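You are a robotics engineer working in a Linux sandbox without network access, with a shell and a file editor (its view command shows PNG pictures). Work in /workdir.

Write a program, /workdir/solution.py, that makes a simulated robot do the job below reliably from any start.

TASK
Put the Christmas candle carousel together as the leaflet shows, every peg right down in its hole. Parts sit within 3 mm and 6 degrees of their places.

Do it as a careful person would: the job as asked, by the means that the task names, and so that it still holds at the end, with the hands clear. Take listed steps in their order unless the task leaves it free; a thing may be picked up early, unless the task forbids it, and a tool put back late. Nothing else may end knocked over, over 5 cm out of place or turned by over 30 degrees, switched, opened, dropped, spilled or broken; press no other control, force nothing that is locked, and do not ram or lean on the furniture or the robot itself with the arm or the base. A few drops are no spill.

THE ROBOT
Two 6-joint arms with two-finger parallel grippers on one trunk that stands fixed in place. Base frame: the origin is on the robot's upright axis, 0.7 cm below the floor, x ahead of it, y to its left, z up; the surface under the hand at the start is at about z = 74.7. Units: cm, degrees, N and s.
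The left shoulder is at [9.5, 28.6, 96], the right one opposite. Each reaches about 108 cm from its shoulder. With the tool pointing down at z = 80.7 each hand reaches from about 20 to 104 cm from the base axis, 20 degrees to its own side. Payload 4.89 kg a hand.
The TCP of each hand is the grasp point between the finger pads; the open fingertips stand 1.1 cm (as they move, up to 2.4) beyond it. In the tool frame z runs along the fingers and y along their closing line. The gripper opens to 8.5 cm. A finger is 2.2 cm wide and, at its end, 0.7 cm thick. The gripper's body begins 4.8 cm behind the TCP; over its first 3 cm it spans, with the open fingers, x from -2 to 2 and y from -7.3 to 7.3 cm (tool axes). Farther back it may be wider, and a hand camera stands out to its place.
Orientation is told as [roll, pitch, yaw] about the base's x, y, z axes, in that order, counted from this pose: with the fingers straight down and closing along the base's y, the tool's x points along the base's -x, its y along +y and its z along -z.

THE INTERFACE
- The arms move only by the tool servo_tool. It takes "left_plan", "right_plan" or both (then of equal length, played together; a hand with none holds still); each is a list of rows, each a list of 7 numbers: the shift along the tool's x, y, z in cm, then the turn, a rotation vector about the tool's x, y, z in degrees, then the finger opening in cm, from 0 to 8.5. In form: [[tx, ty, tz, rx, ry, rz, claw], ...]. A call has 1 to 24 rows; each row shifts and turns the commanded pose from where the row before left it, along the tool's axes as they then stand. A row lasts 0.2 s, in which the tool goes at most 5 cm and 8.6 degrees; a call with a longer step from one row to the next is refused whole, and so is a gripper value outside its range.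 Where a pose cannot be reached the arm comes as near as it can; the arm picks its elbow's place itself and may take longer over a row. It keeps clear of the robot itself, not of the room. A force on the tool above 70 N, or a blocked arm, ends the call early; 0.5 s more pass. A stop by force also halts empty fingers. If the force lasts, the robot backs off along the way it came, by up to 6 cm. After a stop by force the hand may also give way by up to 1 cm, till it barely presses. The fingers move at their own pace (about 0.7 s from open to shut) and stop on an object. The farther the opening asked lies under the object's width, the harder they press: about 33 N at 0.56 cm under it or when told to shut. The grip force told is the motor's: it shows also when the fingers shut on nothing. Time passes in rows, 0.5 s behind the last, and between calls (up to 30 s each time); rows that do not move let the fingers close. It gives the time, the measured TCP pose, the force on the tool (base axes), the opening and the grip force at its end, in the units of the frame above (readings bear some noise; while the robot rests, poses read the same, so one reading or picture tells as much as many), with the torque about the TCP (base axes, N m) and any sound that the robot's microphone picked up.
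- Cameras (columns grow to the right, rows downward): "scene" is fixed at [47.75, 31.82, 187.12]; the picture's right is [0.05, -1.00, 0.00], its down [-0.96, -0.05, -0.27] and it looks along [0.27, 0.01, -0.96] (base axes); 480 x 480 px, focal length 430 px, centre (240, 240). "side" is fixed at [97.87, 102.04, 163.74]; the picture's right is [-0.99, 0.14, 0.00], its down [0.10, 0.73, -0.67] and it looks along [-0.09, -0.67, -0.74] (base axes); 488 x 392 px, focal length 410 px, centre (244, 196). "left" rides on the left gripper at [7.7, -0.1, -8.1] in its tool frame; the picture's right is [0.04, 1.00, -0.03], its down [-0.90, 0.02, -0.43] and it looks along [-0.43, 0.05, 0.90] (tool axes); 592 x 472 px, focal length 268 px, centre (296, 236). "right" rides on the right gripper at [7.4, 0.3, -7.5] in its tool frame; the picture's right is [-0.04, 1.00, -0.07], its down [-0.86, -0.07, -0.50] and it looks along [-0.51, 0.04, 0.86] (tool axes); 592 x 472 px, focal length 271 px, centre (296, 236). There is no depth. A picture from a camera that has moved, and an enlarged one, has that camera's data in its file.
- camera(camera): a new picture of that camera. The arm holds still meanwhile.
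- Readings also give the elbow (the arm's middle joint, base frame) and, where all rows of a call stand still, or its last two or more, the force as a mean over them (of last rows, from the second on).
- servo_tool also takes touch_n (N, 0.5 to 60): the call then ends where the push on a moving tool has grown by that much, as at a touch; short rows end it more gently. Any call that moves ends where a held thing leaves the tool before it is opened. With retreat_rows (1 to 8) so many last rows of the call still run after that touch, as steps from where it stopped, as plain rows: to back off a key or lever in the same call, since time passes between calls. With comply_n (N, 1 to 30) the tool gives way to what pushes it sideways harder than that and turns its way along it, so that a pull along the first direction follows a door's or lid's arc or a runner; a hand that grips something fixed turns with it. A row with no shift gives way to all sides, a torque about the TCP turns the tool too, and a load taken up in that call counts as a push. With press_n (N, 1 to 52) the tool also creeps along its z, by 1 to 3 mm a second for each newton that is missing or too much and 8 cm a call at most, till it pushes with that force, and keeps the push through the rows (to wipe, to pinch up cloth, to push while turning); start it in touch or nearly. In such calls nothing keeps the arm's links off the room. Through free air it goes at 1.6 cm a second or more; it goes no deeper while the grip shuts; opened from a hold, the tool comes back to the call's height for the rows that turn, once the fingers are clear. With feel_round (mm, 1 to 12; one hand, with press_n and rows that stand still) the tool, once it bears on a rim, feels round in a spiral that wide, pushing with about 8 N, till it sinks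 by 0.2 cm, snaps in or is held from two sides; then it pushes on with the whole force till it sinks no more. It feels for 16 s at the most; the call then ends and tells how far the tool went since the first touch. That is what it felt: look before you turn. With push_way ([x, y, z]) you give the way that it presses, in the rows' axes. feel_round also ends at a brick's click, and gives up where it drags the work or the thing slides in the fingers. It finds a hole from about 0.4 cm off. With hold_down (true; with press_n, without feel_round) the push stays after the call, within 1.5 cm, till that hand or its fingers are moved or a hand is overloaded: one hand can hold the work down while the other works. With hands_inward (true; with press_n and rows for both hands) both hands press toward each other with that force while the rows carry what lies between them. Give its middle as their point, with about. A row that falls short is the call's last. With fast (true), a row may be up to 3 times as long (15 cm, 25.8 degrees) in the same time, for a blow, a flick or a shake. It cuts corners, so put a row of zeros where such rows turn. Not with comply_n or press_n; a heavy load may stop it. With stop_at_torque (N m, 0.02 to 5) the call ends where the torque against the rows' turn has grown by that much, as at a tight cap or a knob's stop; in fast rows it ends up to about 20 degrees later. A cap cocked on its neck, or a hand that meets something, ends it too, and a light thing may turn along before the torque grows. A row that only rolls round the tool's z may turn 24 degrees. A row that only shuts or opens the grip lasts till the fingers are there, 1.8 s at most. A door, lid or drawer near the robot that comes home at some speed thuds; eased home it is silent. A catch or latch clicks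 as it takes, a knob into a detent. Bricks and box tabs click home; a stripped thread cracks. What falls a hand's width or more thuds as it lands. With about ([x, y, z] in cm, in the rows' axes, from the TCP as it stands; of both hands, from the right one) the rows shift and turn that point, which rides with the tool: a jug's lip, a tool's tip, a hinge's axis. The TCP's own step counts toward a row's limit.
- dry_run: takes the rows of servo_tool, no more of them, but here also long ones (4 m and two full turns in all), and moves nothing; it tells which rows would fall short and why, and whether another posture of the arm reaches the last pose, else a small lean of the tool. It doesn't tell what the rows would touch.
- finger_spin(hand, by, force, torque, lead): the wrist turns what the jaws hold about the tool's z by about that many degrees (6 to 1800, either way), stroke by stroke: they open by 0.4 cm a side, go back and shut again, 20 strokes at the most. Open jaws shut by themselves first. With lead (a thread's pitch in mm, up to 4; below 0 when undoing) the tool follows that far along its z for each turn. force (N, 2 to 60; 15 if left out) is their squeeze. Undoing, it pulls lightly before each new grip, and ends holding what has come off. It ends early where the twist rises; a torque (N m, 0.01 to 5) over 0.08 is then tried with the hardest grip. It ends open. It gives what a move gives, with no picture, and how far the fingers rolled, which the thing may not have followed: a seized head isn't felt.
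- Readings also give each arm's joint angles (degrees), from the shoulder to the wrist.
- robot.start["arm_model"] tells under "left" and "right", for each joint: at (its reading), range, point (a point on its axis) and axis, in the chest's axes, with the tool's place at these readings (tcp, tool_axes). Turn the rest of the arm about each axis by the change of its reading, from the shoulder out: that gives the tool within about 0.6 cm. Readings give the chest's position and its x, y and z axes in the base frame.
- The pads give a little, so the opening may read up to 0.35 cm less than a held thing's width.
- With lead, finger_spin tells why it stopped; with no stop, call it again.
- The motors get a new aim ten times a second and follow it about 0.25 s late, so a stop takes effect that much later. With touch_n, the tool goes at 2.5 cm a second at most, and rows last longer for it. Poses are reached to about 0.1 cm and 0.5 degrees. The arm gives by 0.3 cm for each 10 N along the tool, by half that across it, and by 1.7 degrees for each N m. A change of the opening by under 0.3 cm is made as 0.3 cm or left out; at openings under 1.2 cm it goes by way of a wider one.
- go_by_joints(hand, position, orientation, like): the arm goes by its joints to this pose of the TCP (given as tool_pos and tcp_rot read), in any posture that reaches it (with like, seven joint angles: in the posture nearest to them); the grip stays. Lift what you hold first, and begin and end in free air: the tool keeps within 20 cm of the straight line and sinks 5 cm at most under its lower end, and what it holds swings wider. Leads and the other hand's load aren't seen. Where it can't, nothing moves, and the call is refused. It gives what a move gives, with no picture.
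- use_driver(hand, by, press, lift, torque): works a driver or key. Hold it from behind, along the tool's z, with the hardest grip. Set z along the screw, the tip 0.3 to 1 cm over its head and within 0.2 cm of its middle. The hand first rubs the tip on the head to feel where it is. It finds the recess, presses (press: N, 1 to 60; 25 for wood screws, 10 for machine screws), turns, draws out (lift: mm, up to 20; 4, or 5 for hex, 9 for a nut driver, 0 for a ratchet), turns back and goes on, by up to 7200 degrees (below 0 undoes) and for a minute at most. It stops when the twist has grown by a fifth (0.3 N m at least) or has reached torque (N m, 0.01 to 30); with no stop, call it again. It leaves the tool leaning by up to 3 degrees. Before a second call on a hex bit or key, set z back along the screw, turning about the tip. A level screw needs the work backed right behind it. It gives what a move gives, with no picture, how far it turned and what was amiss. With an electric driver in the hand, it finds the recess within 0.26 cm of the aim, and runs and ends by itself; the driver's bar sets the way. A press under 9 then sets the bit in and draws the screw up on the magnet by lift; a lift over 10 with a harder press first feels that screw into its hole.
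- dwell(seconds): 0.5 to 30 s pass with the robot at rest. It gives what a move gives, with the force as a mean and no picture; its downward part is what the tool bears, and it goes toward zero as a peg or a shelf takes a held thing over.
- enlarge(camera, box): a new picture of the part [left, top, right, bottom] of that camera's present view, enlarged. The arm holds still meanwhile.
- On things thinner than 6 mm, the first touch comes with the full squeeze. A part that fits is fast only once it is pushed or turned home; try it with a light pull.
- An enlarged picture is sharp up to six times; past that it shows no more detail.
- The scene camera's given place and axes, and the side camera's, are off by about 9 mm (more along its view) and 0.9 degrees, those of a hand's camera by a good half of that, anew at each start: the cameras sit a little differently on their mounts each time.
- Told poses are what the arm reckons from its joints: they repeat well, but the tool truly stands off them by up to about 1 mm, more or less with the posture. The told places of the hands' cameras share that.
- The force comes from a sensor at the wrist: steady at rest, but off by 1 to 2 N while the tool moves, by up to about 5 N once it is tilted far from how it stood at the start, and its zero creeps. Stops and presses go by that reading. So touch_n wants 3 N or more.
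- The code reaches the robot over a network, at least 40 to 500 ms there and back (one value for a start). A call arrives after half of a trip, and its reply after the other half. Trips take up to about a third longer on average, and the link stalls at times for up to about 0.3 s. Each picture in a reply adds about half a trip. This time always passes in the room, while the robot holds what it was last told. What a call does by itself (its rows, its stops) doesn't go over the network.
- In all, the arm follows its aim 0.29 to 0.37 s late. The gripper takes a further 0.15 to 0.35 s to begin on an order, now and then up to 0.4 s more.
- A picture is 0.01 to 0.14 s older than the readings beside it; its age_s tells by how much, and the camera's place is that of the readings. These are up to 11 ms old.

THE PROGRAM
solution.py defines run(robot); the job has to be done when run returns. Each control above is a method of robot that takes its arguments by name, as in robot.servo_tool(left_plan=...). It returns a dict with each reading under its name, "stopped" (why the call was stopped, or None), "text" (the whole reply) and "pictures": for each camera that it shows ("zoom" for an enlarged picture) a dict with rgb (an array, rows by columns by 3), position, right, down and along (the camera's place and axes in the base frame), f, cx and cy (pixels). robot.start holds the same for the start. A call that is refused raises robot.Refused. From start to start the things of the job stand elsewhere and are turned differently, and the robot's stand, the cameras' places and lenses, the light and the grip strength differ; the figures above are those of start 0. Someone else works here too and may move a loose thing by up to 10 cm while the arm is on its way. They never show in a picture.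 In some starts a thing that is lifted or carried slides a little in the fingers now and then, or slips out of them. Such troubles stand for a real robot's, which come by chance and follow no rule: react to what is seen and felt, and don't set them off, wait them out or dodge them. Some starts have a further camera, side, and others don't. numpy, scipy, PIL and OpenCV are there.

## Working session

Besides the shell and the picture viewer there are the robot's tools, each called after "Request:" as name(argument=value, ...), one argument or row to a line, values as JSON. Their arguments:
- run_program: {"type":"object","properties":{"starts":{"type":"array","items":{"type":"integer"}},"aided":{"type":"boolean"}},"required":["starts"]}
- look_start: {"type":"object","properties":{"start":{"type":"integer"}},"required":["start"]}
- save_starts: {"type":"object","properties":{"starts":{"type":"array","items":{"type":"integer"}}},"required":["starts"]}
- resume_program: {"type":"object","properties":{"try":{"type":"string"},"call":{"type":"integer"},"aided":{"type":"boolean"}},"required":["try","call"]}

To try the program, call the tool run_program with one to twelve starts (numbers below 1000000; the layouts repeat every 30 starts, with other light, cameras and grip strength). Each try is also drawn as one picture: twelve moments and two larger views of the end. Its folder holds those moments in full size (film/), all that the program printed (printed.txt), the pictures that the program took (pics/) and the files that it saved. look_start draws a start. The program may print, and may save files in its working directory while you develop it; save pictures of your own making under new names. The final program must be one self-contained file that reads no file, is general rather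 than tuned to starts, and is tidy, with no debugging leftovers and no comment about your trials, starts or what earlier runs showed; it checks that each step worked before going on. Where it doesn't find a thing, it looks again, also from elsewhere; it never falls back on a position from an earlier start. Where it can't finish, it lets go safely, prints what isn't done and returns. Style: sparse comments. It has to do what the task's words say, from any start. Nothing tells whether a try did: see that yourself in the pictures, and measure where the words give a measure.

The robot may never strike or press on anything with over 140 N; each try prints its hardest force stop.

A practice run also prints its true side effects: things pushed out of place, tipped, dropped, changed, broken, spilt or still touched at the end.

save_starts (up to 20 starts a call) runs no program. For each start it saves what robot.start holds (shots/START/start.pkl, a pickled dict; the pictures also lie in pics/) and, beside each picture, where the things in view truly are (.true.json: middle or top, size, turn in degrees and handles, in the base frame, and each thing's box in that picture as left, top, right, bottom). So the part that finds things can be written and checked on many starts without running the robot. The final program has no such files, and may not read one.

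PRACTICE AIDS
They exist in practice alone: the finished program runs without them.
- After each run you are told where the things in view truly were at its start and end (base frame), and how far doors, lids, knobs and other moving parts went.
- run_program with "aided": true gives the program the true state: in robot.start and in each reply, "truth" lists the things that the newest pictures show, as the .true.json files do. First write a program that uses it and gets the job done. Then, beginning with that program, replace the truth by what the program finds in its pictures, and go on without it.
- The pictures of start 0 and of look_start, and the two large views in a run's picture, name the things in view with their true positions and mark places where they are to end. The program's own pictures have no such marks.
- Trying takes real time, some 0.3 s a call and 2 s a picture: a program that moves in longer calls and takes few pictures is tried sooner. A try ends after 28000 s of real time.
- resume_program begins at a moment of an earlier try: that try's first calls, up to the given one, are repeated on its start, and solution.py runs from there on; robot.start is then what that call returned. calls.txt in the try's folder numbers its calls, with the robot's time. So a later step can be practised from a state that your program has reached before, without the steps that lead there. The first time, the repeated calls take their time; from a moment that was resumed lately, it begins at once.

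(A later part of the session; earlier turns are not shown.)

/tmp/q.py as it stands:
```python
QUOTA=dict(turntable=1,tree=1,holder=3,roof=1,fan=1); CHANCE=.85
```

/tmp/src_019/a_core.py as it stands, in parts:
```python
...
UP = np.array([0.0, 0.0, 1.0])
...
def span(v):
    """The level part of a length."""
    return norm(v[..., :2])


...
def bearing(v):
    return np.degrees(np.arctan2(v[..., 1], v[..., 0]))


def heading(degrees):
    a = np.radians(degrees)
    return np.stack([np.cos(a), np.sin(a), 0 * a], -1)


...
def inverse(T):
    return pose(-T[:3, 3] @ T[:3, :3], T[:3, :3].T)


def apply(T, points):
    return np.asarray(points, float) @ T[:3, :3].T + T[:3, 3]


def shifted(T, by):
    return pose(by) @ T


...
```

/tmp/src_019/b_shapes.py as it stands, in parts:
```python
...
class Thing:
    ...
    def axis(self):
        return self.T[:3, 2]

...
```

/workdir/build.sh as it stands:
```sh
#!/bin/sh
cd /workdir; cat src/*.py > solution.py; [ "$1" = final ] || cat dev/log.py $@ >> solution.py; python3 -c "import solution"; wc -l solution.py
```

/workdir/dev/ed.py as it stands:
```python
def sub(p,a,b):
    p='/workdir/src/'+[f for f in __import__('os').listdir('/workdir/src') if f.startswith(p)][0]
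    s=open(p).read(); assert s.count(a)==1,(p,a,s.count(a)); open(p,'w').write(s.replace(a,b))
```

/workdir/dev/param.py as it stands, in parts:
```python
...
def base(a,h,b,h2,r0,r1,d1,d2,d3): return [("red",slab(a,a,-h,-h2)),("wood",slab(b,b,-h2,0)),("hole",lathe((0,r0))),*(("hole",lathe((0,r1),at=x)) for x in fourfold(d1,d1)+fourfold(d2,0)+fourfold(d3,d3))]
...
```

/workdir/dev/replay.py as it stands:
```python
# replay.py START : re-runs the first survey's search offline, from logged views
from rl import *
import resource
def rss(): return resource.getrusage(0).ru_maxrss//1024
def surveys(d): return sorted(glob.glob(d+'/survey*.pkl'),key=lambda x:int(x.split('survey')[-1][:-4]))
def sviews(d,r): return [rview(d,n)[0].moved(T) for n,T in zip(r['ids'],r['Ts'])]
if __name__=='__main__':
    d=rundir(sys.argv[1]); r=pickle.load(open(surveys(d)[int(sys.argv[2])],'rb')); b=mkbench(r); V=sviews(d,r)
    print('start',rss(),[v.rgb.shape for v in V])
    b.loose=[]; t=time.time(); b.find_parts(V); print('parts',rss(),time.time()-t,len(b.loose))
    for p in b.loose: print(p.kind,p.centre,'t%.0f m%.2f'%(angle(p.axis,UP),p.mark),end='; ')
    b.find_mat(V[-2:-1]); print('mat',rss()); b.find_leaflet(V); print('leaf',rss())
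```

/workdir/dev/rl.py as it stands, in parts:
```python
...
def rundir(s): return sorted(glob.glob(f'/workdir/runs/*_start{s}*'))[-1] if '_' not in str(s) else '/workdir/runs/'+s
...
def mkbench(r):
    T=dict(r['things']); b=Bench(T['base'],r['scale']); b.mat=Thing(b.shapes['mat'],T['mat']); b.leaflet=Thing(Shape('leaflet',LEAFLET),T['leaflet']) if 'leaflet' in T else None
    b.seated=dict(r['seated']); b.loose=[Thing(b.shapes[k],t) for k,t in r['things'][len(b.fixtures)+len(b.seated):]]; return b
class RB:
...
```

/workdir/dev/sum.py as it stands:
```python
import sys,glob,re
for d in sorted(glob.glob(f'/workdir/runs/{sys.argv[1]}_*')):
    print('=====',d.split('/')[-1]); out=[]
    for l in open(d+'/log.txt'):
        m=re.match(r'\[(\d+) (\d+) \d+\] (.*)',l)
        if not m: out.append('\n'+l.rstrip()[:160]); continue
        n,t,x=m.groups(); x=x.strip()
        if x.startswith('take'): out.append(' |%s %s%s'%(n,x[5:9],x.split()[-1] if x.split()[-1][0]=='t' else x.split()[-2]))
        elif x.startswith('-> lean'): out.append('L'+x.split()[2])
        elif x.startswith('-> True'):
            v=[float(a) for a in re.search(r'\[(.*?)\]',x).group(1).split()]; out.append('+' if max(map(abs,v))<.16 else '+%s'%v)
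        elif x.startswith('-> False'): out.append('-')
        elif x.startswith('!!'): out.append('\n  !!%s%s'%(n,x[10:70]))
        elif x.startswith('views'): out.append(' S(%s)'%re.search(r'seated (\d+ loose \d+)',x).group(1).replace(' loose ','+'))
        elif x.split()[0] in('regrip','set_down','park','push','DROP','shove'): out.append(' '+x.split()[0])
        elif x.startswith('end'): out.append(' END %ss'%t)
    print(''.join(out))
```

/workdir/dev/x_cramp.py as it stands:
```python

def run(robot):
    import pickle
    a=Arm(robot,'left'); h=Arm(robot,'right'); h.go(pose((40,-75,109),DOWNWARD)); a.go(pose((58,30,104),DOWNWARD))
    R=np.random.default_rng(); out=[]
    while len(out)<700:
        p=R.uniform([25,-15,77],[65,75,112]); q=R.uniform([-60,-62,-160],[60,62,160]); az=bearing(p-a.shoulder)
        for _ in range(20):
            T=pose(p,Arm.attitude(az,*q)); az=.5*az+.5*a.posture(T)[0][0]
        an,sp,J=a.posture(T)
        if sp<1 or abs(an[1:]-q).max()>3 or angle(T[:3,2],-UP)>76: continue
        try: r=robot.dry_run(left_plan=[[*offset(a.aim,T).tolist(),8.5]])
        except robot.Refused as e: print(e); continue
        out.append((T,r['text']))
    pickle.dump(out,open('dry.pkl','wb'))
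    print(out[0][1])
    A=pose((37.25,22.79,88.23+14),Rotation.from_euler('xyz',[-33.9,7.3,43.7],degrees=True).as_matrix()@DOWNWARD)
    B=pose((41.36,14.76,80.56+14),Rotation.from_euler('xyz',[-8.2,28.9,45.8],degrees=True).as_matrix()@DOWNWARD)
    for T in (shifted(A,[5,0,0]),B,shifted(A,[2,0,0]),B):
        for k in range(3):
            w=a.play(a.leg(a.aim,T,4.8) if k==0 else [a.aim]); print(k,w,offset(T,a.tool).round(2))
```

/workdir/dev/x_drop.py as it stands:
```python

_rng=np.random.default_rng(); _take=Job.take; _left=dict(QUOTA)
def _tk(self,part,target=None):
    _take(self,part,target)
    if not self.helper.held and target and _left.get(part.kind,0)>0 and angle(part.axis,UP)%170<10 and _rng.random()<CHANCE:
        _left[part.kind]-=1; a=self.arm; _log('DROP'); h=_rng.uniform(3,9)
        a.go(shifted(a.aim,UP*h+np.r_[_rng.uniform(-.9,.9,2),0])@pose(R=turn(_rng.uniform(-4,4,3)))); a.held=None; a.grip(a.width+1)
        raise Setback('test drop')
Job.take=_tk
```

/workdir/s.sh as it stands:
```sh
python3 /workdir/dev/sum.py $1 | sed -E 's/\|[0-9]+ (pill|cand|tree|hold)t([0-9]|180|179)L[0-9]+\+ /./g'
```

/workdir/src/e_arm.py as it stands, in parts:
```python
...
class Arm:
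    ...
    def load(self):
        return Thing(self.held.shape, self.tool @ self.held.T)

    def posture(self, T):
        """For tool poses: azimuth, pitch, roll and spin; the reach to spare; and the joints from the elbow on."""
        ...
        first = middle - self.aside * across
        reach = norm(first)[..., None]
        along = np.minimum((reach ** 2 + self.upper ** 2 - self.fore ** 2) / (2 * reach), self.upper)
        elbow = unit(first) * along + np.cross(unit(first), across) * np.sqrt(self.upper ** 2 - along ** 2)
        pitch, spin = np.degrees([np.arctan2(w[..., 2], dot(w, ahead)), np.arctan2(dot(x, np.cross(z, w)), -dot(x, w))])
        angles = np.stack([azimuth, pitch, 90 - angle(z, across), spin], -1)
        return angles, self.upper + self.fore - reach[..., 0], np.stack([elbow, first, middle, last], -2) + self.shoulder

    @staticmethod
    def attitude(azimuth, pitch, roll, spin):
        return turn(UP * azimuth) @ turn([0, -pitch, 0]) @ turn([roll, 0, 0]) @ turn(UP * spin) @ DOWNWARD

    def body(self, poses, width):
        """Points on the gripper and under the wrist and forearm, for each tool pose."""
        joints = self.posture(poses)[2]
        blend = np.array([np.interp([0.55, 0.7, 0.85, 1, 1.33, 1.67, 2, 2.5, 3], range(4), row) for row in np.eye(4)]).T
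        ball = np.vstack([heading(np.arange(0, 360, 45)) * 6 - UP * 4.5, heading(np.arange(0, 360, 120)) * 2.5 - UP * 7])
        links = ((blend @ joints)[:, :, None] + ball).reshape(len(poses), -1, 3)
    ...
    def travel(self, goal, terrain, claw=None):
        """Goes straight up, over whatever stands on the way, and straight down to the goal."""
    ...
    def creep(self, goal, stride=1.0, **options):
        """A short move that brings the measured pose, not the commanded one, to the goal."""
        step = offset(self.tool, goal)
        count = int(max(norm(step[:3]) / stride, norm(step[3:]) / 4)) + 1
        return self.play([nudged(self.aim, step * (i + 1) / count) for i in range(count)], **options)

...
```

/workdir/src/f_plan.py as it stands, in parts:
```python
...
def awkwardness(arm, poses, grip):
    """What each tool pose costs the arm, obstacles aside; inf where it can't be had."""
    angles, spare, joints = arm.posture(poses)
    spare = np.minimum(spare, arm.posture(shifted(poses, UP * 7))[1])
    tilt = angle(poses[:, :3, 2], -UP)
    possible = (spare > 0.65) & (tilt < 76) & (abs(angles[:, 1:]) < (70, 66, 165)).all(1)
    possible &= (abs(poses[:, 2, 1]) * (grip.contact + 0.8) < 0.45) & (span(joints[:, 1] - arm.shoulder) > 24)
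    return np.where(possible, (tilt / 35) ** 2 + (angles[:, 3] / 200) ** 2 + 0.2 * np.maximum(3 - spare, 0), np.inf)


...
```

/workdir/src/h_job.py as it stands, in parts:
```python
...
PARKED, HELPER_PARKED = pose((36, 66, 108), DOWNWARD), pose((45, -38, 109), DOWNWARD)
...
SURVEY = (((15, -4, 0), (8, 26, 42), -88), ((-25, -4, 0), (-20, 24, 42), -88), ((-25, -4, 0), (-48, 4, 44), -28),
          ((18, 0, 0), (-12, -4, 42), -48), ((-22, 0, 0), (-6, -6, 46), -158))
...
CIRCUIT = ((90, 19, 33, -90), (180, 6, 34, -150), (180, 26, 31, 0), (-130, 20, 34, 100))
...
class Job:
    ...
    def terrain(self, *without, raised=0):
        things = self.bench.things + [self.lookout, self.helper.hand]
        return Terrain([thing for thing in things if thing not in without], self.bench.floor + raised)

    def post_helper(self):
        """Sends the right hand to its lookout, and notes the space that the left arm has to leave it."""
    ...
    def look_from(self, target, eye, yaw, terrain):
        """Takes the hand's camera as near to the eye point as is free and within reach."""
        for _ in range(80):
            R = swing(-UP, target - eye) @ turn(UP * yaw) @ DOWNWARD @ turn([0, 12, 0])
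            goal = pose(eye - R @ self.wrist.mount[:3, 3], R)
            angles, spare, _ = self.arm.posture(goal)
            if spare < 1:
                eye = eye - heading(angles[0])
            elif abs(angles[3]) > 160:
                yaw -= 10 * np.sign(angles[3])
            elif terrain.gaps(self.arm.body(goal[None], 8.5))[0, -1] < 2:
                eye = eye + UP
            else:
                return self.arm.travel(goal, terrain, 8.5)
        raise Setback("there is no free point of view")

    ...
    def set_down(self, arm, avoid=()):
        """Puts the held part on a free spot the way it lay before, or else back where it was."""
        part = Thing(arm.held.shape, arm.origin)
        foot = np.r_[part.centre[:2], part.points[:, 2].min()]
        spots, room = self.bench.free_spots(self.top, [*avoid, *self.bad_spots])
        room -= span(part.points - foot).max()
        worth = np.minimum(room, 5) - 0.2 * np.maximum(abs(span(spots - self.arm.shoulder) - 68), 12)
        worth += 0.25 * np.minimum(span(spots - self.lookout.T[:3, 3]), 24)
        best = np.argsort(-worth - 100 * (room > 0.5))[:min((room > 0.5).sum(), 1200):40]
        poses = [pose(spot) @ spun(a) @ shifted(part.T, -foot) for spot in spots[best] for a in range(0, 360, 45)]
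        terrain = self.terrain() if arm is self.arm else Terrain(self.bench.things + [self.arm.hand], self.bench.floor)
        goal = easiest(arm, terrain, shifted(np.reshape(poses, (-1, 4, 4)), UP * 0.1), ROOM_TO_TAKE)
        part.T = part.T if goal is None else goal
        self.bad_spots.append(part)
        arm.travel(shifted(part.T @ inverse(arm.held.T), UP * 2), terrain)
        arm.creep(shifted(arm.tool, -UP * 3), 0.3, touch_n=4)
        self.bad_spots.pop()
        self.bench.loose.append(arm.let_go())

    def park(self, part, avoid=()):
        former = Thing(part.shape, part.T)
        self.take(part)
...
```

```bash
cd /workdir && cat dev/ed.py && python3 - <<'E'
import sys; sys.path.insert(0,'dev'); from ed import sub
sub('e','''    @staticmethod
    def attitude(''','''    def cramped(self, angles, joints):
        """Whether the wrist comes too near the shoulder, or the hand too near the forearm."""
        return (span(joints[..., 1, :] - self.shoulder) < 23) | (angles[..., 2] * np.sign(self.aside) < -50)

    @staticmethod
    def attitude(''')
sub('f',"& (span(joints[:, 1] - arm.shoulder) > 24)","& ~arm.cramped(angles, joints)")
sub('h','''            angles, spare, _ = self.arm.posture(goal)
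            if spare < 1:
                eye = eye - heading(angles[0])
''','''            angles, spare, joints = self.arm.posture(goal)
            if spare < 1:
                eye = eye - heading(angles[0])
            elif self.arm.cramped(angles, joints):
                eye = eye + heading(angles[0])
''')
sub('h','''        self.bad_spots.append(part)
        arm.travel(shifted(part.T @ inverse(arm.held.T), UP * 2), terrain)
        arm.creep(shifted(arm.tool, -UP * 3), 0.3, touch_n=4)
        self.bad_spots.pop()
''','''        try:
            arm.travel(shifted(part.T @ inverse(arm.held.T), UP * 2), terrain)
        except Setback:
            self.bad_spots += [part] if arm.held else []
            raise
        arm.creep(shifted(arm.tool, -UP * 3), 0.3, touch_n=4)
''')
E
./build.sh final; cd dev; cat > t12.py <<'E'
from rl import *
# how often do survey views count as cramped, and the least distance along the travel paths
import collections
for d in sorted(glob.glob('/workdir/runs/01[5-9]_start*')):
    try: rb=RB(d); f=sorted(glob.glob(d+'/survey*.pkl'),key=os.path.getmtime)[0]
    except Exception: continue
    j=Job(rb); b=j.bench=mkbench(pickle.load(open(f,'rb')))
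    def go(T): j.helper.tool=T
    j.helper.go=go; j.post_helper(); a=j.arm; L=[]; n=[0]
    def play(poses,**k):
        P=np.array(poses); an,sp,J=a.posture(P); L.append((span(J[:,1]-a.shoulder).min(),an[:,2].max())); a.aim=a.tool=P[-1]
    a.play=play; cr=a.cramped
    def c(*x): r=cr(*x); n[0]+=int(r); return r
    a.cramped=c
    a.travel(PARKED,j.terrain()); mat=b.mat.T; ter=j.terrain(raised=20); N=[]
    for target,eye,yaw in SURVEY:
        j.look_from(apply(mat,target),apply(mat,eye),yaw+bearing(mat[:3,0]),ter); N.append(n[0]); n[0]=0
    middle=b.base.T[:3,3]; outward=bearing(middle-a.shoulder)
    for way,distance,height,yaw in CIRCUIT:
        j.look_from(middle,middle+heading(outward+way)*distance+UP*height,outward+yaw,ter); N.append(n[0]); n[0]=0
    print(int(d.split('start')[-1])%30,N,np.array(L).min(0)[0].round(),np.array(L).max(0)[1].round())
E
python3 t12.py | sort -n | uniq
```

```text
def sub(p,a,b):
    p='/workdir/src/'+[f for f in __import__('os').listdir('/workdir/src') if f.startswith(p)][0]
    s=open(p).read(); assert s.count(a)==1,(p,a,s.count(a)); open(p,'w').write(s.replace(a,b))
1651 solution.py
1 [0, 0, 0, 0, 0, 0, 0, 0, 0] 24.0 30.0
2 [0, 0, 0, 0, 0, 0, 0, 0, 0] 26.0 30.0
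3 [0, 0, 0, 0, 0, 0, 0, 0, 0] 26.0 30.0
4 [0, 0, 0, 0, 0, 0, 0, 0, 0] 26.0 30.0
5 [0, 0, 0, 0, 0, 0, 0, 0, 0] 26.0 30.0
6 [0, 0, 0, 0, 0, 0, 0, 0, 0] 26.0 30.0
7 [0, 0, 0, 0, 0, 0, 0, 0, 0] 26.0 30.0
8 [0, 0, 0, 0, 0, 0, 0, 0, 0] 24.0 30.0
9 [0, 0, 0, 0, 0, 0, 0, 0, 0] 26.0 30.0
10 [0, 0, 0, 0, 0, 0, 0, 0, 0] 26.0 30.0
11 [0, 0, 0, 0, 0, 0, 0, 0, 0] 24.0 30.0
12 [0, 0, 0, 0, 0, 0, 0, 0, 0] 26.0 30.0
13 [0, 0, 0, 0, 0, 0, 0, 0, 0] 26.0 30.0
14 [0, 0, 0, 0, 0, 0, 0, 0, 0] 26.0 30.0
15 [0, 0, 0, 0, 0, 0, 0, 0, 0] 23.0 30.0
17 [0, 0, 0, 0, 0, 0, 0, 0, 0] 24.0 30.0
18 [0, 0, 0, 0, 0, 0, 0, 0, 0] 26.0 30.0
19 [0, 0, 0, 0, 0, 0, 0, 0, 0] 25.0 30.0
20 [0, 0, 0, 0, 0, 0, 0, 0, 0] 24.0 29.0
20 [0, 0, 0, 0, 0, 0, 0, 0, 0] 25.0 29.0
21 [0, 0, 0, 0, 0, 0, 0, 0, 0] 26.0 30.0
23 [0, 0, 0, 0, 0, 0, 0, 0, 0] 26.0 30.0
24 [0, 0, 0, 0, 0, 0, 0, 0, 0] 26.0 30.0
25 [0, 0, 0, 0, 0, 0, 0, 0, 0] 26.0 30.0
26 [0, 0, 0, 0, 0, 0, 0, 0, 0] 26.0 30.0
27 [0, 0, 0, 0, 0, 0, 0, 0, 0] 26.0 30.0
28 [0, 0, 0, 0, 0, 0, 0, 0, 0] 26.0 30.0
29 [0, 0, 0, 0, 0, 0, 0, 0, 0] 26.0 30.0
```

```bash
cd /workdir && echo "QUOTA=dict(holder=3,tree=1); CHANCE=.85" > /tmp/q.py; ./build.sh /tmp/q.py dev/x_drop.py; cat src/b_shapes.py
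```

```text
1731 solution.py
# ---------------------------------------------------------------- shapes
# Sizes are those of a kit whose base is 19 cm wide; the kit's scale is measured at each start.
# A shape is a list of convex pieces, each a colour and its corner points, with z along the part's axis.

def lathe(*profile, at=(0, 0)):
    a = np.radians(np.arange(0, 360, 15))
    return np.vstack([np.c_[at[0] + r * np.cos(a), at[1] + r * np.sin(a), np.full(len(a), h)] for h, r in profile])


def slab(x, y, low, high):
    return grid([-x, x], [-y, y], [low, high])


def fourfold(x, y):
    return [(x, y), (-y, x), (-x, -y), (y, -x)]


# Hue, saturation and value of each colour: the middles, then the half ranges.
COLOURS = {"green": (120, 0.43, 0.35, 35, 0.18, 0.27), "red": (3, 0.73, 0.6, 13, 0.2, 0.42),
           "brass": (38, 0.83, 0.3, 15, 0.2, 0.28), "wood": (40, 0.4, 0.65, 18, 0.2, 0.36),
           "brown": (20, 0.55, 0.4, 12, 0.2, 0.3), "blue": (195, 0.45, 0.7, 28, 0.27, 0.33),
           "white": (0, 0, 0.8, 180, 0.2, 0.3), "hole": (0, 0.5, 0.1, 180, 0.5, 0.3)}
COLOUR_NAMES = list(COLOURS)
PEG = lathe((0, 0.19), (0.32, 0.38), (0.96, 0.38))
PILLAR_END = [PEG, lathe((0.96, 0.755), (2.1, 0.755), (2.4, 0.585)),
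              lathe((2.4, 0.585), (2.7, 0.735), (2.83, 0.735), (3.13, 0.615))]
BLADE = np.array([(x, y * j, 0.08 * k) for x, y in ((1.3, 0.28), (8.8, 1.81), (9.38, 0.96)) for j, k in fourfold(1, 1)])
RACKS = [(-26.44, 6.72 * i) for i in (-1.5, -0.5, 0.5, 1.5)]
RACK_HOLES = [[(x + 6.72 * i, y) for i in (-1.5, -0.5, 0.5, 1.5)] for x, y in RACKS]
HOLES = {"turntable": [(0, 0)], "pillar": fourfold(3.84, 3.84), "tree": fourfold(7.2, 0), "holder": fourfold(7.01, 7.01)}
PATTERN = np.array([(*h, 0) for holes in HOLES.values() for h in holes])
SHAPES = {
    "turntable": [("brass", lathe((0, 0.3), (0.2, 0.465), (1.01, 0.465))), ("brass", lathe((1.01, 1.13), (1.21, 1.13))),
                  ("red", lathe((1.21, 3.27), (1.82, 3.27))), ("wood", lathe((1.82, 0.665), (9.75, 0.665), (10.35, 0.36))),
                  ("brass", lathe((10.35, 0.28), (16.44, 0.28), (16.65, 0.14)))],
    "pillar": [("wood", p) for p in (*PILLAR_END, lathe((3.13, 0.615), (5, 0.72), (7, 0.72), (8.87, 0.615)),
                                     *(p * [1, 1, -1] + UP * 12 for p in PILLAR_END))],
    "tree": [("wood", PEG), ("brown", lathe((0.96, 0.665), (1.54, 0.665))),
             ("green", lathe((1.54, 1.19), (2.43, 1.19), (3.08, 0.69))),
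             ("green", lathe((3.08, 0.93), (3.92, 0.93), (4.52, 0.54))),
             ("green", lathe((4.52, 0.665), (4.9, 0.665), (6.145, 0.09)))],
    "holder": [("brass", lathe((0, 0.24), (0.23, 0.38), (0.96, 0.38))),
               ("brass", lathe((0.96, 1.04), (1.31, 1.43), (1.36, 1.43))), ("brass", lathe((1.36, 0.955), (2.685, 0.955))),
               ("hole", lathe((2.59, 0.71)))],
    "candle": [("red", lathe((0, 0.52), (0.28, 0.67), (5.66, 0.67), (6.335, 0.18)))],
    "roof": [("red", slab(4.98, 4.98, 0, 0.9)), ("wood", lathe((0.9, 1.34), (2.35, 1.34), (2.49, 1.22))),
             ("hole", lathe((2.49, 0.35))), *(("hole", lathe((0.9, 0.45), at=h)) for h in HOLES["pillar"])],
    "fan": [("red", lathe((0, 1.41), (2.55, 1.41))), ("brass", lathe((2.55, 0.75), (3.87, 0.75), (4.8, 0.2))),
            *(("wood", (BLADE @ turn([28.5, 0, 0]).T + UP * 1.28) @ turn(UP * a).T) for a in range(0, 360, 36))],
    "base": [("red", slab(9.47, 9.47, -1.92, -1.2)), ("wood", slab(8.93, 8.93, -1.2, 0)),
             *(("hole", lathe((0, 0.403 if any(h) else 0.5), at=h)) for h in PATTERN)],
    "mat": [("blue", np.vstack([slab(42.1, 13.4, -1.15, -0.5), slab(41.6, 12.9, -0.5, 0)])),
            ("brown", slab(2.46, 1.34, 0, 1.15) + (16.7, -8.65, 0)), ("wood", lathe((0, 0.3), (1.3, 0.3), at=(32.45, -3.35))),
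            *(("brown", slab(12, 1.34, 0, 1.15) + (*at, 0)) for at in RACKS),
            *(("hole", lathe((1.15, 0.74 if i == 1 else 0.45), at=h)) for i, row in enumerate(RACK_HOLES) for h in row)],
}
LEAFLET = [("white", np.array([(x, y - t, z) for x in (-21, 21) for y, z in ((0, 0.5), (-15, 26.5)) for t in (0, 0.2)]))]
ROUND = ("turntable", "pillar", "tree", "holder", "candle")


def fingertip(width):
    """How far beyond the TCP the fingertips stand at this opening."""
    return np.sqrt(5.715 ** 2 - (width / 2 - 0.55) ** 2) - 3.295


@lru_cache(maxsize=None)
def gripper(tenths):
    y, tip = tenths / 20, fingertip(tenths / 10)
    link = [(y + 0.15, tip - 3.9), (y + 1.4, tip - 3.7), (y + 3.2, tip - 5.2), (6.4 + y / 4, -7.3), (5.5, -9.5), (0.8, -9.5)]
    finger = [grid([-1.1, 1.1], [y, y + 0.7], [tip - 3.8, tip]), grid([-0.75, 0.75], [y + 0.7, y + 1.35], [tip - 3.8, tip - 0.6]),
              np.array([(x, *corner) for x in (-1.4, 1.4) for corner in link])]
    body = [slab(2, y + 1.6, -9.5, -4.6), lathe((-20, 4.5), (-9.2, 4.3))[::3], grid([-5.9, -3], [-2.1, 2.1], [-12.8, -8.2]),
            grid([3, 10.4], [-2, 2], [-15, -10]), grid([6, 10.4], [-2, 2], [-10, -7.8])]
    return Shape("gripper", [("grey", p) for p in [p * [1, side, 1] for p in finger for side in (1, -1)] + body])


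class Piece:
    """A convex piece of a shape."""

    def __init__(self, colour, points):
        self.colour, self.points = colour, points
        self.centre = (points.min(0) + points.max(0)) / 2
        self.radius = norm(points - self.centre).max()
        self.planes = None if colour == "hole" else np.unique(ConvexHull(points).equations.round(5), axis=0)

    def contains(self, points, margin):
        return self.planes is not None and (points @ self.planes[:, :3].T + self.planes[:, 3]).max(1).min() < margin

    def entry(self, eye, points):
        """How far along the way from the eye to each point the sight line enters the piece; inf if it never does."""
        rays = points - eye
        entries = np.full(len(rays), np.inf)
        if self.planes is not None:
            lead = self.centre - eye
            near = lead @ lead - (unit(rays) @ lead) ** 2 < self.radius ** 2
            rate = rays[near] @ self.planes[:, :3].T + 1e-12
            at = -(self.planes[:, :3] @ eye + self.planes[:, 3] + 0.015) / rate
            enter, leave = np.where(rate < 0, at, 0).max(1), np.where(rate > 0, at, np.inf).min(1)
            entries[near] = np.where((0 < enter) & (enter < leave), enter, np.inf)
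        return entries

    def contour(self, eye, spacing):
        """Points along the piece's contour as seen from the eye, and their outward normals."""
        seen = (self.points - eye) @ swing(UP, self.centre - eye + 1e-4)
        order = cv2.convexHull((seen[:, :2] / seen[:, 2:] * 1000).astype(np.float32), returnPoints=False)
        ring = self.points[order[:, 0]]
        sides = np.roll(ring, -1, 0) - ring
        normals = np.cross(sides, unit(ring - eye))
        lengths = norm(normals) + 1e-9
        ends = np.cumsum(lengths)
        count = int(np.clip(ends[-1] / spacing, 6, 160))
        marks = (np.arange(count) + 0.5) * ends[-1] / count
        i = np.searchsorted(ends, marks)
        return ring[i] + sides[i] * (1 - (ends[i] - marks) / lengths[i])[:, None], unit(normals[i])


class Shape:
    def __init__(self, kind, pieces, scale=1.0):
        self.kind, self.scale = kind, scale
        self.pieces = [Piece(colour, points * scale) for colour, points in pieces]
        self.points = np.vstack([p.points for p in self.pieces])
        self.centre = (self.points.min(0) + self.points.max(0)) / 2
        self.radius = norm(self.points - self.centre).max()
        self.height = self.points[:, 2].max()
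        self.flip = pose(UP * self.height, DOWNWARD)

    @cached_property
    def skin(self):
        """Points spread over the surface."""
        points = [self.points]
        for piece in self.pieces:
            if piece.colour != "hole":
                for corners in piece.points[ConvexHull(piece.points).simplices]:
                    points += [np.linspace(a, b, int(norm(a - b) / 0.7) + 2) for a, b in itertools.combinations(corners, 2)]
        points = np.vstack(points)
        return points[np.unique(np.round(points / 0.6), axis=0, return_index=True)[1]]

    @cached_property
    def templates(self):
        """Outlines from above and, for a round shape, from every 5 degrees on down its x side."""
        outlines = []
        for a in range(0, 181, 5) if self.kind in ROUND else [0]:
            outline = Thing(self).outline(self.centre + turn([0, a, 0]) @ UP * (50 + 2 * self.radius), 0.25)
            pick = np.linspace(0, len(outline[0]) - 1, 40 if self.kind in ROUND else 72).round().astype(int)
            outlines.append([values[pick] for values in outline])
        return [np.array(values) for values in zip(*outlines)]


class Thing:
    """A shape at a pose."""

    def __init__(self, shape, T=np.eye(4)):
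        self.shape, self.kind, self.T = shape, shape.kind, T
        self.shown = self.support = 0.0

    @property
    def centre(self):
        return apply(self.T, self.shape.centre)

    @property
    def points(self):
        return apply(self.T, self.shape.points)

    @property
    def axis(self):
        return self.T[:3, 2]

    @property
    def mark(self):
        return self.support * self.shown / (self.shown + 0.7)

    def overlaps(self, other):
        core = other.centre + np.outer([-0.2, 0, 0.2], other.axis) * other.shape.height * (other.shape.height > 5.5)
        return any(piece.contains(apply(inverse(self.T), core), 0.2) for piece in self.shape.pieces)

    def hides(self, eye, points):
        lead = self.centre - eye
        if not (lead @ lead - (unit(points - eye) @ lead) ** 2 < self.shape.radius ** 2).any():
            return np.zeros(len(points), bool)
        back = inverse(self.T)
        eye, points = apply(back, eye), apply(back, points)
        return np.any([piece.entry(eye, points) < 1 for piece in self.shape.pieces], 0)

    def outline(self, eye, spacing):
        """Points, normals and inner colours of the thing's edges that show from the eye."""
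        local = apply(inverse(self.T), eye)
        contours = [piece.contour(local, spacing) for piece in self.shape.pieces]
        points, normals = (np.vstack(values) for values in zip(*contours))
        colours = np.repeat([COLOUR_NAMES.index(p.colour) for p in self.shape.pieces], [len(c[0]) for c in contours])
        shown = np.ones(len(points), bool)
        probes = points + np.outer(colours == COLOUR_NAMES.index("hole"), UP * 0.15)
        for piece in self.shape.pieces:
            at, beside = piece.entry(local, np.vstack([probes, probes + 0.07 * normals])).reshape(2, -1)
            shown &= (at >= 1) & (np.isinf(beside) | (colours != COLOUR_NAMES.index(piece.colour)))
        return apply(self.T, points[shown]), normals[shown] @ self.T[:3, :3].T, colours[shown]


def joined(things):
    """The things as one, in the first one's frame."""
    back = inverse(things[0].T)
    pieces = [(p.colour, apply(back @ t.T, p.points)) for t in things for p in t.shape.pieces]
    return Thing(Shape("group", pieces), things[0].T)
```

Request:
run_program(
  starts=[187,205,198,183],
  aided=true,
)

```text
start 187: the program ran to its end; ended at 941 s after 552 calls; force stops 0; side effects: none; picture: runs/023_start187/film.png
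truly, at the start (base frame, cm): carousel fan middle [110.2, 57.5, 77.3], turned 6.0 degrees; carousel roof middle [88.9, 55.8, 76.2], turned -40.0 degrees; snowman turntable middle [100.5, 46.9, 83.1], turned -138.0 degrees; carousel base middle [83.3, 32.3, 75.9], turned -125.0 degrees; carousel pillar middle [73.6, 16.5, 80.8], turned 150.0 degrees; candle holder middle [66.8, 30.3, 76.3], turned 7.0 degrees; carousel candle middle [70.8, 20.0, 78.1], turned 80.0 degrees; wooden fir tree middle [72.5, 37.2, 78.0], turned -76.0 degrees; carousel pillar middle [70.2, 10.7, 81.0], turned 53.0 degrees; candle holder middle [50.4, 27.8, 74.9], turned -150.0 degrees; carousel candle middle [66.5, 13.3, 78.1], turned 171.0 degrees; wooden fir tree middle [60.9, 17.1, 78.0], turned -96.0 degrees; carousel pillar middle [66.1, 4.1, 80.8], turned -11.0 degrees; candle holder middle [39.1, 11.6, 75.1], turned 128.0 degrees; carousel candle middle [58.4, 11.6, 78.1], turned -59.0 degrees; wooden fir tree middle [56.3, 32.1, 76.8], turned -87.0 degrees
truly, at the end (base frame, cm): carousel fan middle [83.3, 32.3, 93.2], turned 19.0 degrees; carousel roof middle [83.3, 32.3, 87.9], turned -35.0 degrees; snowman turntable middle [83.4, 32.3, 84.0], turned -154.0 degrees; carousel base middle [83.3, 32.3, 75.9], turned -125.0 degrees; carousel pillar middle [88.6, 33.2, 81.8], turned 157.0 degrees; candle holder middle [73.8, 30.6, 77.2], turned 7.0 degrees; carousel candle middle [81.6, 41.8, 80.3], turned 34.0 degrees; wooden fir tree middle [87.3, 38.0, 78.9], turned -164.0 degrees; carousel pillar middle [82.4, 37.5, 81.8], turned 0.0 degrees; candle holder middle [85.0, 22.7, 77.2], turned -156.0 degrees; carousel candle middle [73.8, 30.6, 80.3], turned -178.0 degrees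; wooden fir tree middle [89.1, 28.3, 78.9], turned 133.0 degrees; carousel pillar middle [78.1, 31.3, 81.8], turned 7.0 degrees; candle holder middle [92.9, 33.9, 77.2], turned -171.0 degrees; carousel candle middle [85.0, 22.7, 80.3], turned -91.0 degrees; wooden fir tree middle [77.6, 36.3, 78.9], turned -103.0 degrees
Looking again: test drop
Looking again: test drop
Looking again: test drop
The carousel is complete.

start 205: the program ran to its end; ended at 521 s after 461 calls; force stops 0; side effects: cc tree1 on the floor; picture: runs/023_start205/film.png
truly, at the start (base frame, cm): carousel fan middle [102.1, 55.6, 76.6], turned -84.0 degrees; carousel roof middle [84.7, 47.7, 75.4], turned 158.0 degrees; snowman turntable middle [94.8, 34.8, 82.5], turned 27.0 degrees; carousel base middle [78.1, 29.3, 75.2], turned -131.0 degrees; carousel pillar middle [72.1, 12.9, 80.4], turned 85.0 degrees; candle holder middle [66.4, 36.4, 75.5], turned -10.0 degrees; carousel candle middle [67.0, 17.3, 77.4], turned 77.0 degrees; wooden fir tree middle [45.9, 6.7, 77.3], turned -10.0 degrees; carousel pillar middle [67.6, 7.9, 80.4], turned -131.0 degrees; candle holder middle [53.9, 27.2, 75.5], turned 57.0 degrees; carousel candle middle [60.9, 13.9, 77.4], turned -115.0 degrees; wooden fir tree middle [36.2, 8.3, 76.1], turned 5.0 degrees; carousel pillar middle [63.2, 2.8, 80.4], turned -153.0 degrees; candle holder middle [40.6, 4.4, 74.1], turned -51.0 degrees; carousel candle middle [58.2, 7.2, 77.4], turned 89.0 degrees; wooden fir tree middle [61.4, 29.6, 77.3], turned 159.0 degrees
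truly, at the end (base frame, cm): carousel fan middle [102.1, 55.6, 76.6], turned -85.0 degrees; carousel roof middle [84.7, 47.7, 75.4], turned 158.0 degrees; snowman turntable middle [78.2, 29.4, 83.4], turned 31.0 degrees; carousel base middle [78.1, 29.4, 75.2], turned -131.0 degrees; carousel pillar middle [78.5, 24.0, 81.2], turned 32.0 degrees; candle holder middle [66.4, 36.4, 75.5], turned -10.0 degrees; carousel candle middle [67.0, 17.3, 77.4], turned 77.0 degrees; wooden fir tree middle [72.7, 34.1, 78.2], turned -21.0 degrees; carousel pillar middle [83.5, 29.8, 81.2], turned -105.0 degrees; candle holder middle [53.9, 27.2, 75.5], turned 57.0 degrees; carousel candle middle [60.9, 13.9, 77.4], turned -115.0 degrees; wooden fir tree middle [20.7, 23.5, 0.1], turned 53.0 degrees; carousel pillar middle [72.7, 29.0, 81.2], turned -126.0 degrees; candle holder middle [40.6, 4.4, 74.1], turned -51.0 degrees; carousel candle middle [58.2, 7.2, 77.4], turned 89.0 degrees; wooden fir tree middle [83.5, 24.7, 78.2], turned -63.0 degrees
Looking again: test drop
Looking again: a tree is not found
Looking again: a tree is not found
Looking again: a tree is not found
Looking again: a tree is not found
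Looking again: a tree is not found
Looking again: a tree is not found
Looking again: a tree is not found
Not done: tree, holder, holder, holder, holder, candle, candle, candle, candle, roof, fan

start 198: the program ran to its end; ended at 923 s after 711 calls; force stops 0; side effects: cc tree3 on the floor; picture: runs/023_start198/film.png
truly, at the start (base frame, cm): carousel fan middle [111.2, 47.2, 76.9], turned -123.0 degrees; carousel roof middle [87.0, 44.0, 75.7], turned 23.0 degrees; snowman turntable middle [99.1, 32.3, 82.5], turned 123.0 degrees; carousel base middle [85.8, 24.8, 75.4], turned -142.0 degrees; carousel pillar middle [79.7, 8.8, 80.5], turned -138.0 degrees; candle holder middle [73.8, 33.0, 75.8], turned 90.0 degrees; carousel candle middle [75.3, 13.6, 77.6], turned -123.0 degrees; wooden fir tree middle [66.4, 0.0, 77.5], turned 30.0 degrees; carousel pillar middle [74.9, 4.4, 80.5], turned -121.0 degrees; candle holder middle [69.4, 29.1, 75.8], turned 110.0 degrees; carousel candle middle [70.5, 9.2, 77.6], turned 17.0 degrees; wooden fir tree middle [55.5, 7.6, 77.5], turned 40.0 degrees; carousel pillar middle [70.1, 0.1, 80.5], turned -61.0 degrees; candle holder middle [53.0, -1.7, 74.5], turned 91.0 degrees; carousel candle middle [65.8, 4.9, 77.6], turned -84.0 degrees; wooden fir tree middle [59.2, 10.6, 77.5], turned -108.0 degrees
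truly, at the end (base frame, cm): carousel fan middle [111.0, 47.2, 76.8], turned -125.0 degrees; carousel roof middle [39.0, -6.4, 74.6], turned -22.0 degrees; snowman turntable middle [82.1, 29.5, 83.4], turned 127.0 degrees; carousel base middle [82.1, 29.5, 75.4], turned -142.0 degrees; carousel pillar middle [87.3, 28.9, 81.2], turned -121.0 degrees; candle holder middle [54.9, 21.6, 74.7], turned 90.0 degrees; carousel candle middle [75.3, 13.6, 77.6], turned -123.0 degrees; wooden fir tree middle [76.7, 25.3, 78.4], turned -4.0 degrees; carousel pillar middle [82.8, 34.7, 81.2], turned -42.0 degrees; candle holder middle [44.9, -1.0, 74.7], turned 65.0 degrees; carousel candle middle [70.5, 9.2, 77.6], turned 17.0 degrees; wooden fir tree middle [86.4, 24.1, 78.4], turned 164.0 degrees; carousel pillar middle [76.9, 30.2, 81.2], turned -48.0 degrees; candle holder middle [53.0, -1.7, 74.5], turned 91.0 degrees; carousel candle middle [65.8, 4.9, 77.6], turned -84.0 degrees; wooden fir tree middle [77.9, 35.0, 78.4], turned -95.0 degrees
Looking again: the pillar has slipped out of the fingers
Looking again: test drop
Looking again: the tree can't be pushed on
Looking again: a tree is not found
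Looking again: a tree is not found
Looking again: a tree is not found
Looking again: a tree is not found
Looking again: a tree is not found
Looking again: a tree is not found
Not done: tree, holder, holder, holder, holder, candle, candle, candle, candle, roof, fan

start 183: the program ran to its end; ended at 786 s after 633 calls; force stops 0; side effects: none; picture: runs/023_start183/film.png
truly, at the start (base frame, cm): carousel fan middle [104.6, 53.8, 77.6], turned 179.0 degrees; carousel roof middle [70.5, 50.1, 76.5], turned -148.0 degrees; snowman turntable middle [94.7, 37.4, 82.3], turned 47.0 degrees; carousel base middle [77.0, 33.6, 76.2], turned -127.0 degrees; carousel pillar middle [70.6, 16.4, 81.3], turned -44.0 degrees; candle holder middle [48.2, 15.4, 76.3], turned -58.0 degrees; carousel candle middle [65.5, 20.6, 78.4], turned 46.0 degrees; wooden fir tree middle [58.1, 32.7, 78.3], turned 170.0 degrees; carousel pillar middle [66.4, 11.3, 81.3], turned -129.0 degrees; candle holder middle [47.6, 27.8, 75.2], turned -21.0 degrees; carousel candle middle [61.3, 15.5, 78.4], turned -129.0 degrees; wooden fir tree middle [64.2, 42.2, 78.3], turned 16.0 degrees; carousel pillar middle [62.2, 6.2, 81.3], turned -129.0 degrees; candle holder middle [42.8, 22.7, 75.2], turned 36.0 degrees; carousel candle middle [55.5, 12.0, 78.4], turned -44.0 degrees; wooden fir tree middle [40.8, 10.9, 78.3], turned 15.0 degrees
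truly, at the end (base frame, cm): carousel fan middle [77.0, 33.6, 93.5], turned 161.0 degrees; carousel roof middle [77.1, 33.6, 88.2], turned -127.0 degrees; snowman turntable middle [77.0, 33.6, 84.3], turned 53.0 degrees; carousel base middle [77.0, 33.6, 76.2], turned -127.0 degrees; carousel pillar middle [77.7, 28.3, 82.1], turned -91.0 degrees; candle holder middle [67.4, 32.4, 77.5], turned -14.0 degrees; carousel candle middle [86.6, 35.0, 80.6], turned 85.0 degrees; wooden fir tree middle [71.4, 37.9, 79.2], turned 127.0 degrees; carousel pillar middle [76.3, 38.9, 82.1], turned -28.0 degrees; candle holder middle [78.3, 24.1, 77.5], turned -60.0 degrees; carousel candle middle [67.4, 32.4, 80.6], turned -116.0 degrees; wooden fir tree middle [81.3, 39.3, 79.2], turned -128.0 degrees; carousel pillar middle [71.7, 32.9, 82.1], turned -103.0 degrees; candle holder middle [75.7, 43.2, 77.5], turned 147.0 degrees; carousel candle middle [75.7, 43.2, 80.6], turned 48.0 degrees; wooden fir tree middle [82.6, 29.4, 79.2], turned -167.0 degrees
Looking again: test drop
Looking again: test drop
Looking again: test drop
Looking again: test drop
The carousel is complete.
```

```bash
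cd /workdir && ./s.sh 023 | cut -c1-900; d=runs/023_start198; n=$(grep -n DROP $d/log.txt | head -1 | cut -d: -f1); sed -n "$((n-3)),$((n+26))p" $d/log.txt | cut -c1-700
```

```text
===== 023_start183
 S(0+19) |56 turnt0L5+ ....|131 treet1L10 DROP S(5+14) ....|246 holdt1L5 DROP S(9+10) |298 holdt0L5 DROP S(9+10) |349 holdt1L5 DROP S(9+10) .|414 holdt47L30+ |429 holdt47L35+ |445 holdt47L45+ ....S(17+2) |561 rooft1L10+ |576 fan@t0L25+ S(19+0) END 786s
===== 023_start187
 S(0+19) |54 turnt0L20+ ....|128 treet0L10 DROP S(5+14) ....|235 holdt1L5 DROP S(9+10) |282 holdt1L5 DROP S(9+10) ..|358 holdt47L25+ |373 holdt47L30+ ....S(17+2) |485 rooft1L0+ |500 fan@t0L40+ S(19+0) END 941s
===== 023_start198
 S(0+19) push park |56 rooft1L0 set_down push park |67 holdt1L0 set_down push park |79 holdt1L0 set_down push S(0+19) |137 turnt0L15+ ..|181 pillt0L0 S(3+16) ..|261 treet0L10 DROP S(5+14) ..|345 treet99L100 regrip |364 treet71L45+ shove push
  !!383 the tree can't be pushed on S(7+11) shove push S(7+11) |470 treet100L115 regrip |487 treet71L45+ S(8+10) S(8+10) S(8+10) S(8+10) S(8+10) END 923s
===== 023_start205
 S(0+19) |56 turnt0L10+ ....|131 treet0L10 DROP S(5+13) ..|210 treet1L10-+ S(8+10) S(8+10) S(8+10) S(8+10) S(8+10) S(8+10) END 521s
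[269 377 519] seize tree@[59.2 10.6 77.4] t1 
[270 379 523]     left w 2.28 F [-0.2  0.4  1.3]
[270 379 523]    -> lean 10 w 2.28 q [-21.   5.   7.  57.]
[270 379 523] DROP
[272 382 527] survey
[313 409 564]    fit find_base group [71, 72, 73, 74, 75, 76, 77] d [-0.02  0.05  0.05] [0.1 0.1 0. ] sup 0.82 shown 6.32
[313 409 564] find_parts 
[313 409 569]    views [71, 72, 73, 74, 75, 76, 77] scale 0.962 base@[82.1 29.6 75.4] t0 mat z 74.47 seated 5 loose 14 fan@[111.   47.3  76.7] t2 m0.72; tree@[55.5  7.6 77.4] t0 m0.68; tree@[42.3  4.5 74.4] t99 m0.68; tree@[66.5  0.1 77.4] t1 m0.63; candle@[75.3 13.6 77.3] t0 m0.72; candle@[65.8  4.8 77.5] t1 m0.68; candle@[70.6  9.3 77.2] t2 m0.70; candle@[59.1  1.4 77.4] t1 m0.61; holder@[ 53.5 -11.5  74.6] t0 m0.78; holder@[53.  -1.7 74.4] t48 m0.67; roof@[39.  -6.3 74.5] t0 m0.75; holder@[44.9 -1.  74.7] t0 m0.74; holder@[54.9 21.6 74.7] t1 m0.79; tree@[60.3 13.6 75.5] t100 m0.66
[313 409 569] move_base
[313 409 573] take tree@[55.5  7.6 77.4] t0 
[316 424 585]    fit examine tree [78, 79] d [ 0.04 -0.01  0.05] [-0.3  0.5 -0. ] sup 0.75 shown 2.00
[318 427 589]    fit take tree [78, 79, 80] d [-0.01 -0.   -0.05] [-0.   0.1  0. ] sup 0.74 shown 2.97
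[318 427 589]    fit take tree [80] d [-0.04 -0.    0.01] [-0. -0. -0.] sup 0.83 shown 1.00
[320 431 592]    servo {'touch_n': 6}  F [-0.2, 0.7, 1.2] w 3.92
[320 431 592] seize tree@[55.5  7.6 77.4] t0 
[321 433 596]     left w 2.28 F [0.  0.6 1.1]
[321 433 596]    -> lean 10 w 2.28 q [-24.   9.   5.  27.]
[325 440 607]    fit measure group [81] d [-0.07  0.07 -0.04] [ 0. -0. -0.] sup 0.85 shown 0.34
[325 440 607]    fit aligned group [82] d [ 0.09 -0.   -0.01] [0. 0. 0.] sup 0.87 shown 0.84
[325 440 607]    fit find_held tree [81, 82] d [ 0.02  0.05 -0.03] [ 0.4 -0.1 -0. ] sup 0.75 shown 1.02
[325 440 607]    fit find_held tree [81, 82] d [ 0.02  0.05 -0.03] [ 0.3 -0.  -0. ] sup 0.76 shown 0.99
[325 440 607] press_in   
[327 445 613]    servo {'touch_n': 6} stopped in row 8 ( F [0.1, 0.5, 1.4] w 2.28
[327 445 613]    -> True off [ 0.04 -0.02 -0.04] q [ -6.  -7.   8. 133.]
[328 446 619] take tree@[66.5  0.1 77.4] t1 
[333 459 633]    fit examine tree [83, 84] d [-0.03  0.02 -0.03] [-0.1 -0.3 -0. ] sup 0.71 shown 1.96
[336 468 641]    fit take tree [83, 84, 85] d [0.01 0.01 0.02] [-0.3 -0.2  0. ] sup 0.74 shown 2.92
[336 468 641]    fit take tree [85] d [-0.   -0.01  0.04] [ 0.  0. -0.] sup 0.86 shown 0.96
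[338 472 645]    servo {'touch_n': 6}  F [0.2, 0.9, 1.0] w 3.92
[338 472 645] seize tree@[66.4  0.1 77.4] t1 
```

```bash
cd /workdir && d=runs/023_start198; grep -n -A12 "shove" $d/log.txt | cut -c1-420 | head -40; cat dev/sv.py; python3 - <<'E'
import sys; sys.path.insert(0,'dev')
from rl import *
d=rundir(198); b=mkbench(pickle.load(open(d+'/survey313.pkl','rb')))
for t in b.loose: print(t.kind,apply(inverse(b.mat.T),t.centre).round(1),(t.axis@b.mat.T[:3,:3]).round(2))
E
```

```text
221:[381 553 771] shove tree@[60.3 13.6 75.5] t100 
222-[381 553 787] push tree@[60.3 13.6 75.5] t100    
223-[383 579 814]    servo {'touch_n': 6} stopped in row 3 ( F [0.7, 0.5, 0.6] w 1.76
224-[383 579 814] !! SETBACK the tree can't be pushed on 
225-[383 579 814] survey
226-[424 607 864]    fit find_base group [98, 99, 100, 101, 102, 103, 104] d [-0.11  0.19  0.03] [ 0.1 -0.   0.2] sup 0.75 shown 6.36
227-[424 607 864] find_parts 
228-[424 607 868]    views [98, 99, 100, 101, 102, 103, 104] scale 0.962 base@[82.1 29.6 75.4] t0 mat z 74.47 seated 7 loose 11 fan@[111.   47.3  76.7] t2 m0.74; candle@[75.3 13.7 77.3] t1 m0.72; candle@[65.8  4.8 77.4] t1 m0.67; candle@[70.5  9.3 77.4] t1 m0.68; candle@[59.1  1.4 77.4] t1 m0.61; holder@[ 53.5 -11.5  74.7] t0 m0.77; holder@[52.9 -1.7 74.4] t47 m0.66; roof@[39.  -6.3 74.6] t0 m0.75; holder@[44.9 -1.  
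229-[424 607 868] move_base
230:[424 607 872] shove tree@[60.2 13.6 75.5] t100 
231-[424 607 888] push tree@[60.2 13.6 75.5] t100    
232-[426 637 914]    servo {'touch_n': 6}  F [0.2, 0.6, 0.5] w 0.0
233-[427 641 925]    servo {'touch_n': 18}  F [-0.1, 1.1, 0.3] w 0.0
234-[428 645 937]    servo {'touch_n': 18}  F [-5.3, 2.6, 3.1] w 0.0
235-[429 647 940] survey
236-[470 675 988]    fit find_base group [105, 106, 107, 108, 109, 110, 111] d [-0.    0.   -0.02] [0. 0. 0.] sup 0.81 shown 6.42
237-[470 675 988] find_parts 
238-[470 675 992]    views [105, 106, 107, 108, 109, 110, 111] scale 0.962 base@[82.1 29.6 75.4] t0 mat z 74.47 seated 7 loose 11 fan@[110.9  47.3  76.7] t1 m0.71; candle@[75.3 13.7 77.3] t1 m0.76; candle@[65.8  4.9 77.3] t1 m0.68; candle@[70.6  9.3 77.4] t1 m0.71; candle@[59.1  1.4 77.4] t1 m0.61; holder@[ 53.5 -11.5  74.6] t0 m0.80; holder@[52.9 -1.7 74.4] t47 m0.68; roof@[39.  -6.3 74.6] t0 m0.75; holder@[44.9 -1.
239-[470 675 994] take tree@[71.4 22.7 75.6] t100 
240-[473 685 1005]    fit examine tree [112, 113] d [-0.03 -0.02 -0.01] [-0.1  0.1 -0. ] sup 0.68 shown 1.92
241-[475 689 1009]    fit take tree [112, 113, 114] d [ 0.01 -0.02 -0.01] [-0.1  0.   0. ] sup 0.75 shown 2.92
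242-[475 689 1009]    fit take tree [114] d [-0.   -0.02 -0.01] [ 0.  -0.1 -0. ] sup 0.90 shown 1.00
# sv.py START k [x y z r] : survey k's views with fitted things (whole, or crops round a point)
from replay import *
d=rundir(sys.argv[1]); r=pickle.load(open(surveys(d)[int(sys.argv[2])],'rb')); b=mkbench(r); V=sviews(d,r); S=int(os.environ.get('S',240))
def look(v,c,R,S):
    ahead=unit(c-v.eye); right=unit(np.cross(ahead,UP)); Rm=np.c_[right,np.cross(ahead,right),ahead]; f=S/2/R*norm(c-v.eye); K=lambda f,c:np.array([[f,0,c[0]],[0,f,c[1]],[0,0,1]])
    return View(cv2.warpPerspective(v.rgb,K(f,[S/2]*2)@Rm.T@v.T[:3,:3]@np.linalg.inv(K(v.f,v.centre)),(S,S),flags=cv2.INTER_CUBIC),pose(v.eye,Rm),f,[S/2]*2,None)
a=np.array(sys.argv[3:],float).reshape(-1,4); rows=[]
for q in a:
    W=[look(v,q[:3],q[3],S) for v in V]; rows+=[[w.rgb for w in W],[draw(w,b.things) for w in W]]
save('v/a.png',rows)
fan [33.3 -2.5  2.2] [0.03 0.01 1.  ]
tree [-34.4   5.7   2.9] [-0.01 -0.    1.  ]
tree [-46.2  12.3  -0.1] [-0.97  0.18 -0.16]
tree [-31.4  -7.2   2.9] [0.01 0.   1.  ]
candle [-15.7  -3.3   2.9] [ 0. -0.  1.]
candle [-28.7  -3.3   3. ] [0.   0.01 1.  ]
candle [-22.1  -3.2   2.8] [-0.03 -0.03  1.  ]
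candle [-36.   -1.3   2.9] [0.01 0.01 1.  ]
holder [-48.8  -7.1   0.2] [0. 0. 1.]
holder [-42.6   0.5  -0.1] [-0.74 -0.06  0.67]
roof [-56.    6.6   0.1] [-0.01 -0.    1.  ]
holder [-48.    6.5   0.2] [-0.    0.01  1.  ]
holder [-25.4  16.5   0.2] [0.   0.01 1.  ]
tree [-26.8   6.9   1.1] [ 0.88  0.44 -0.17]
```

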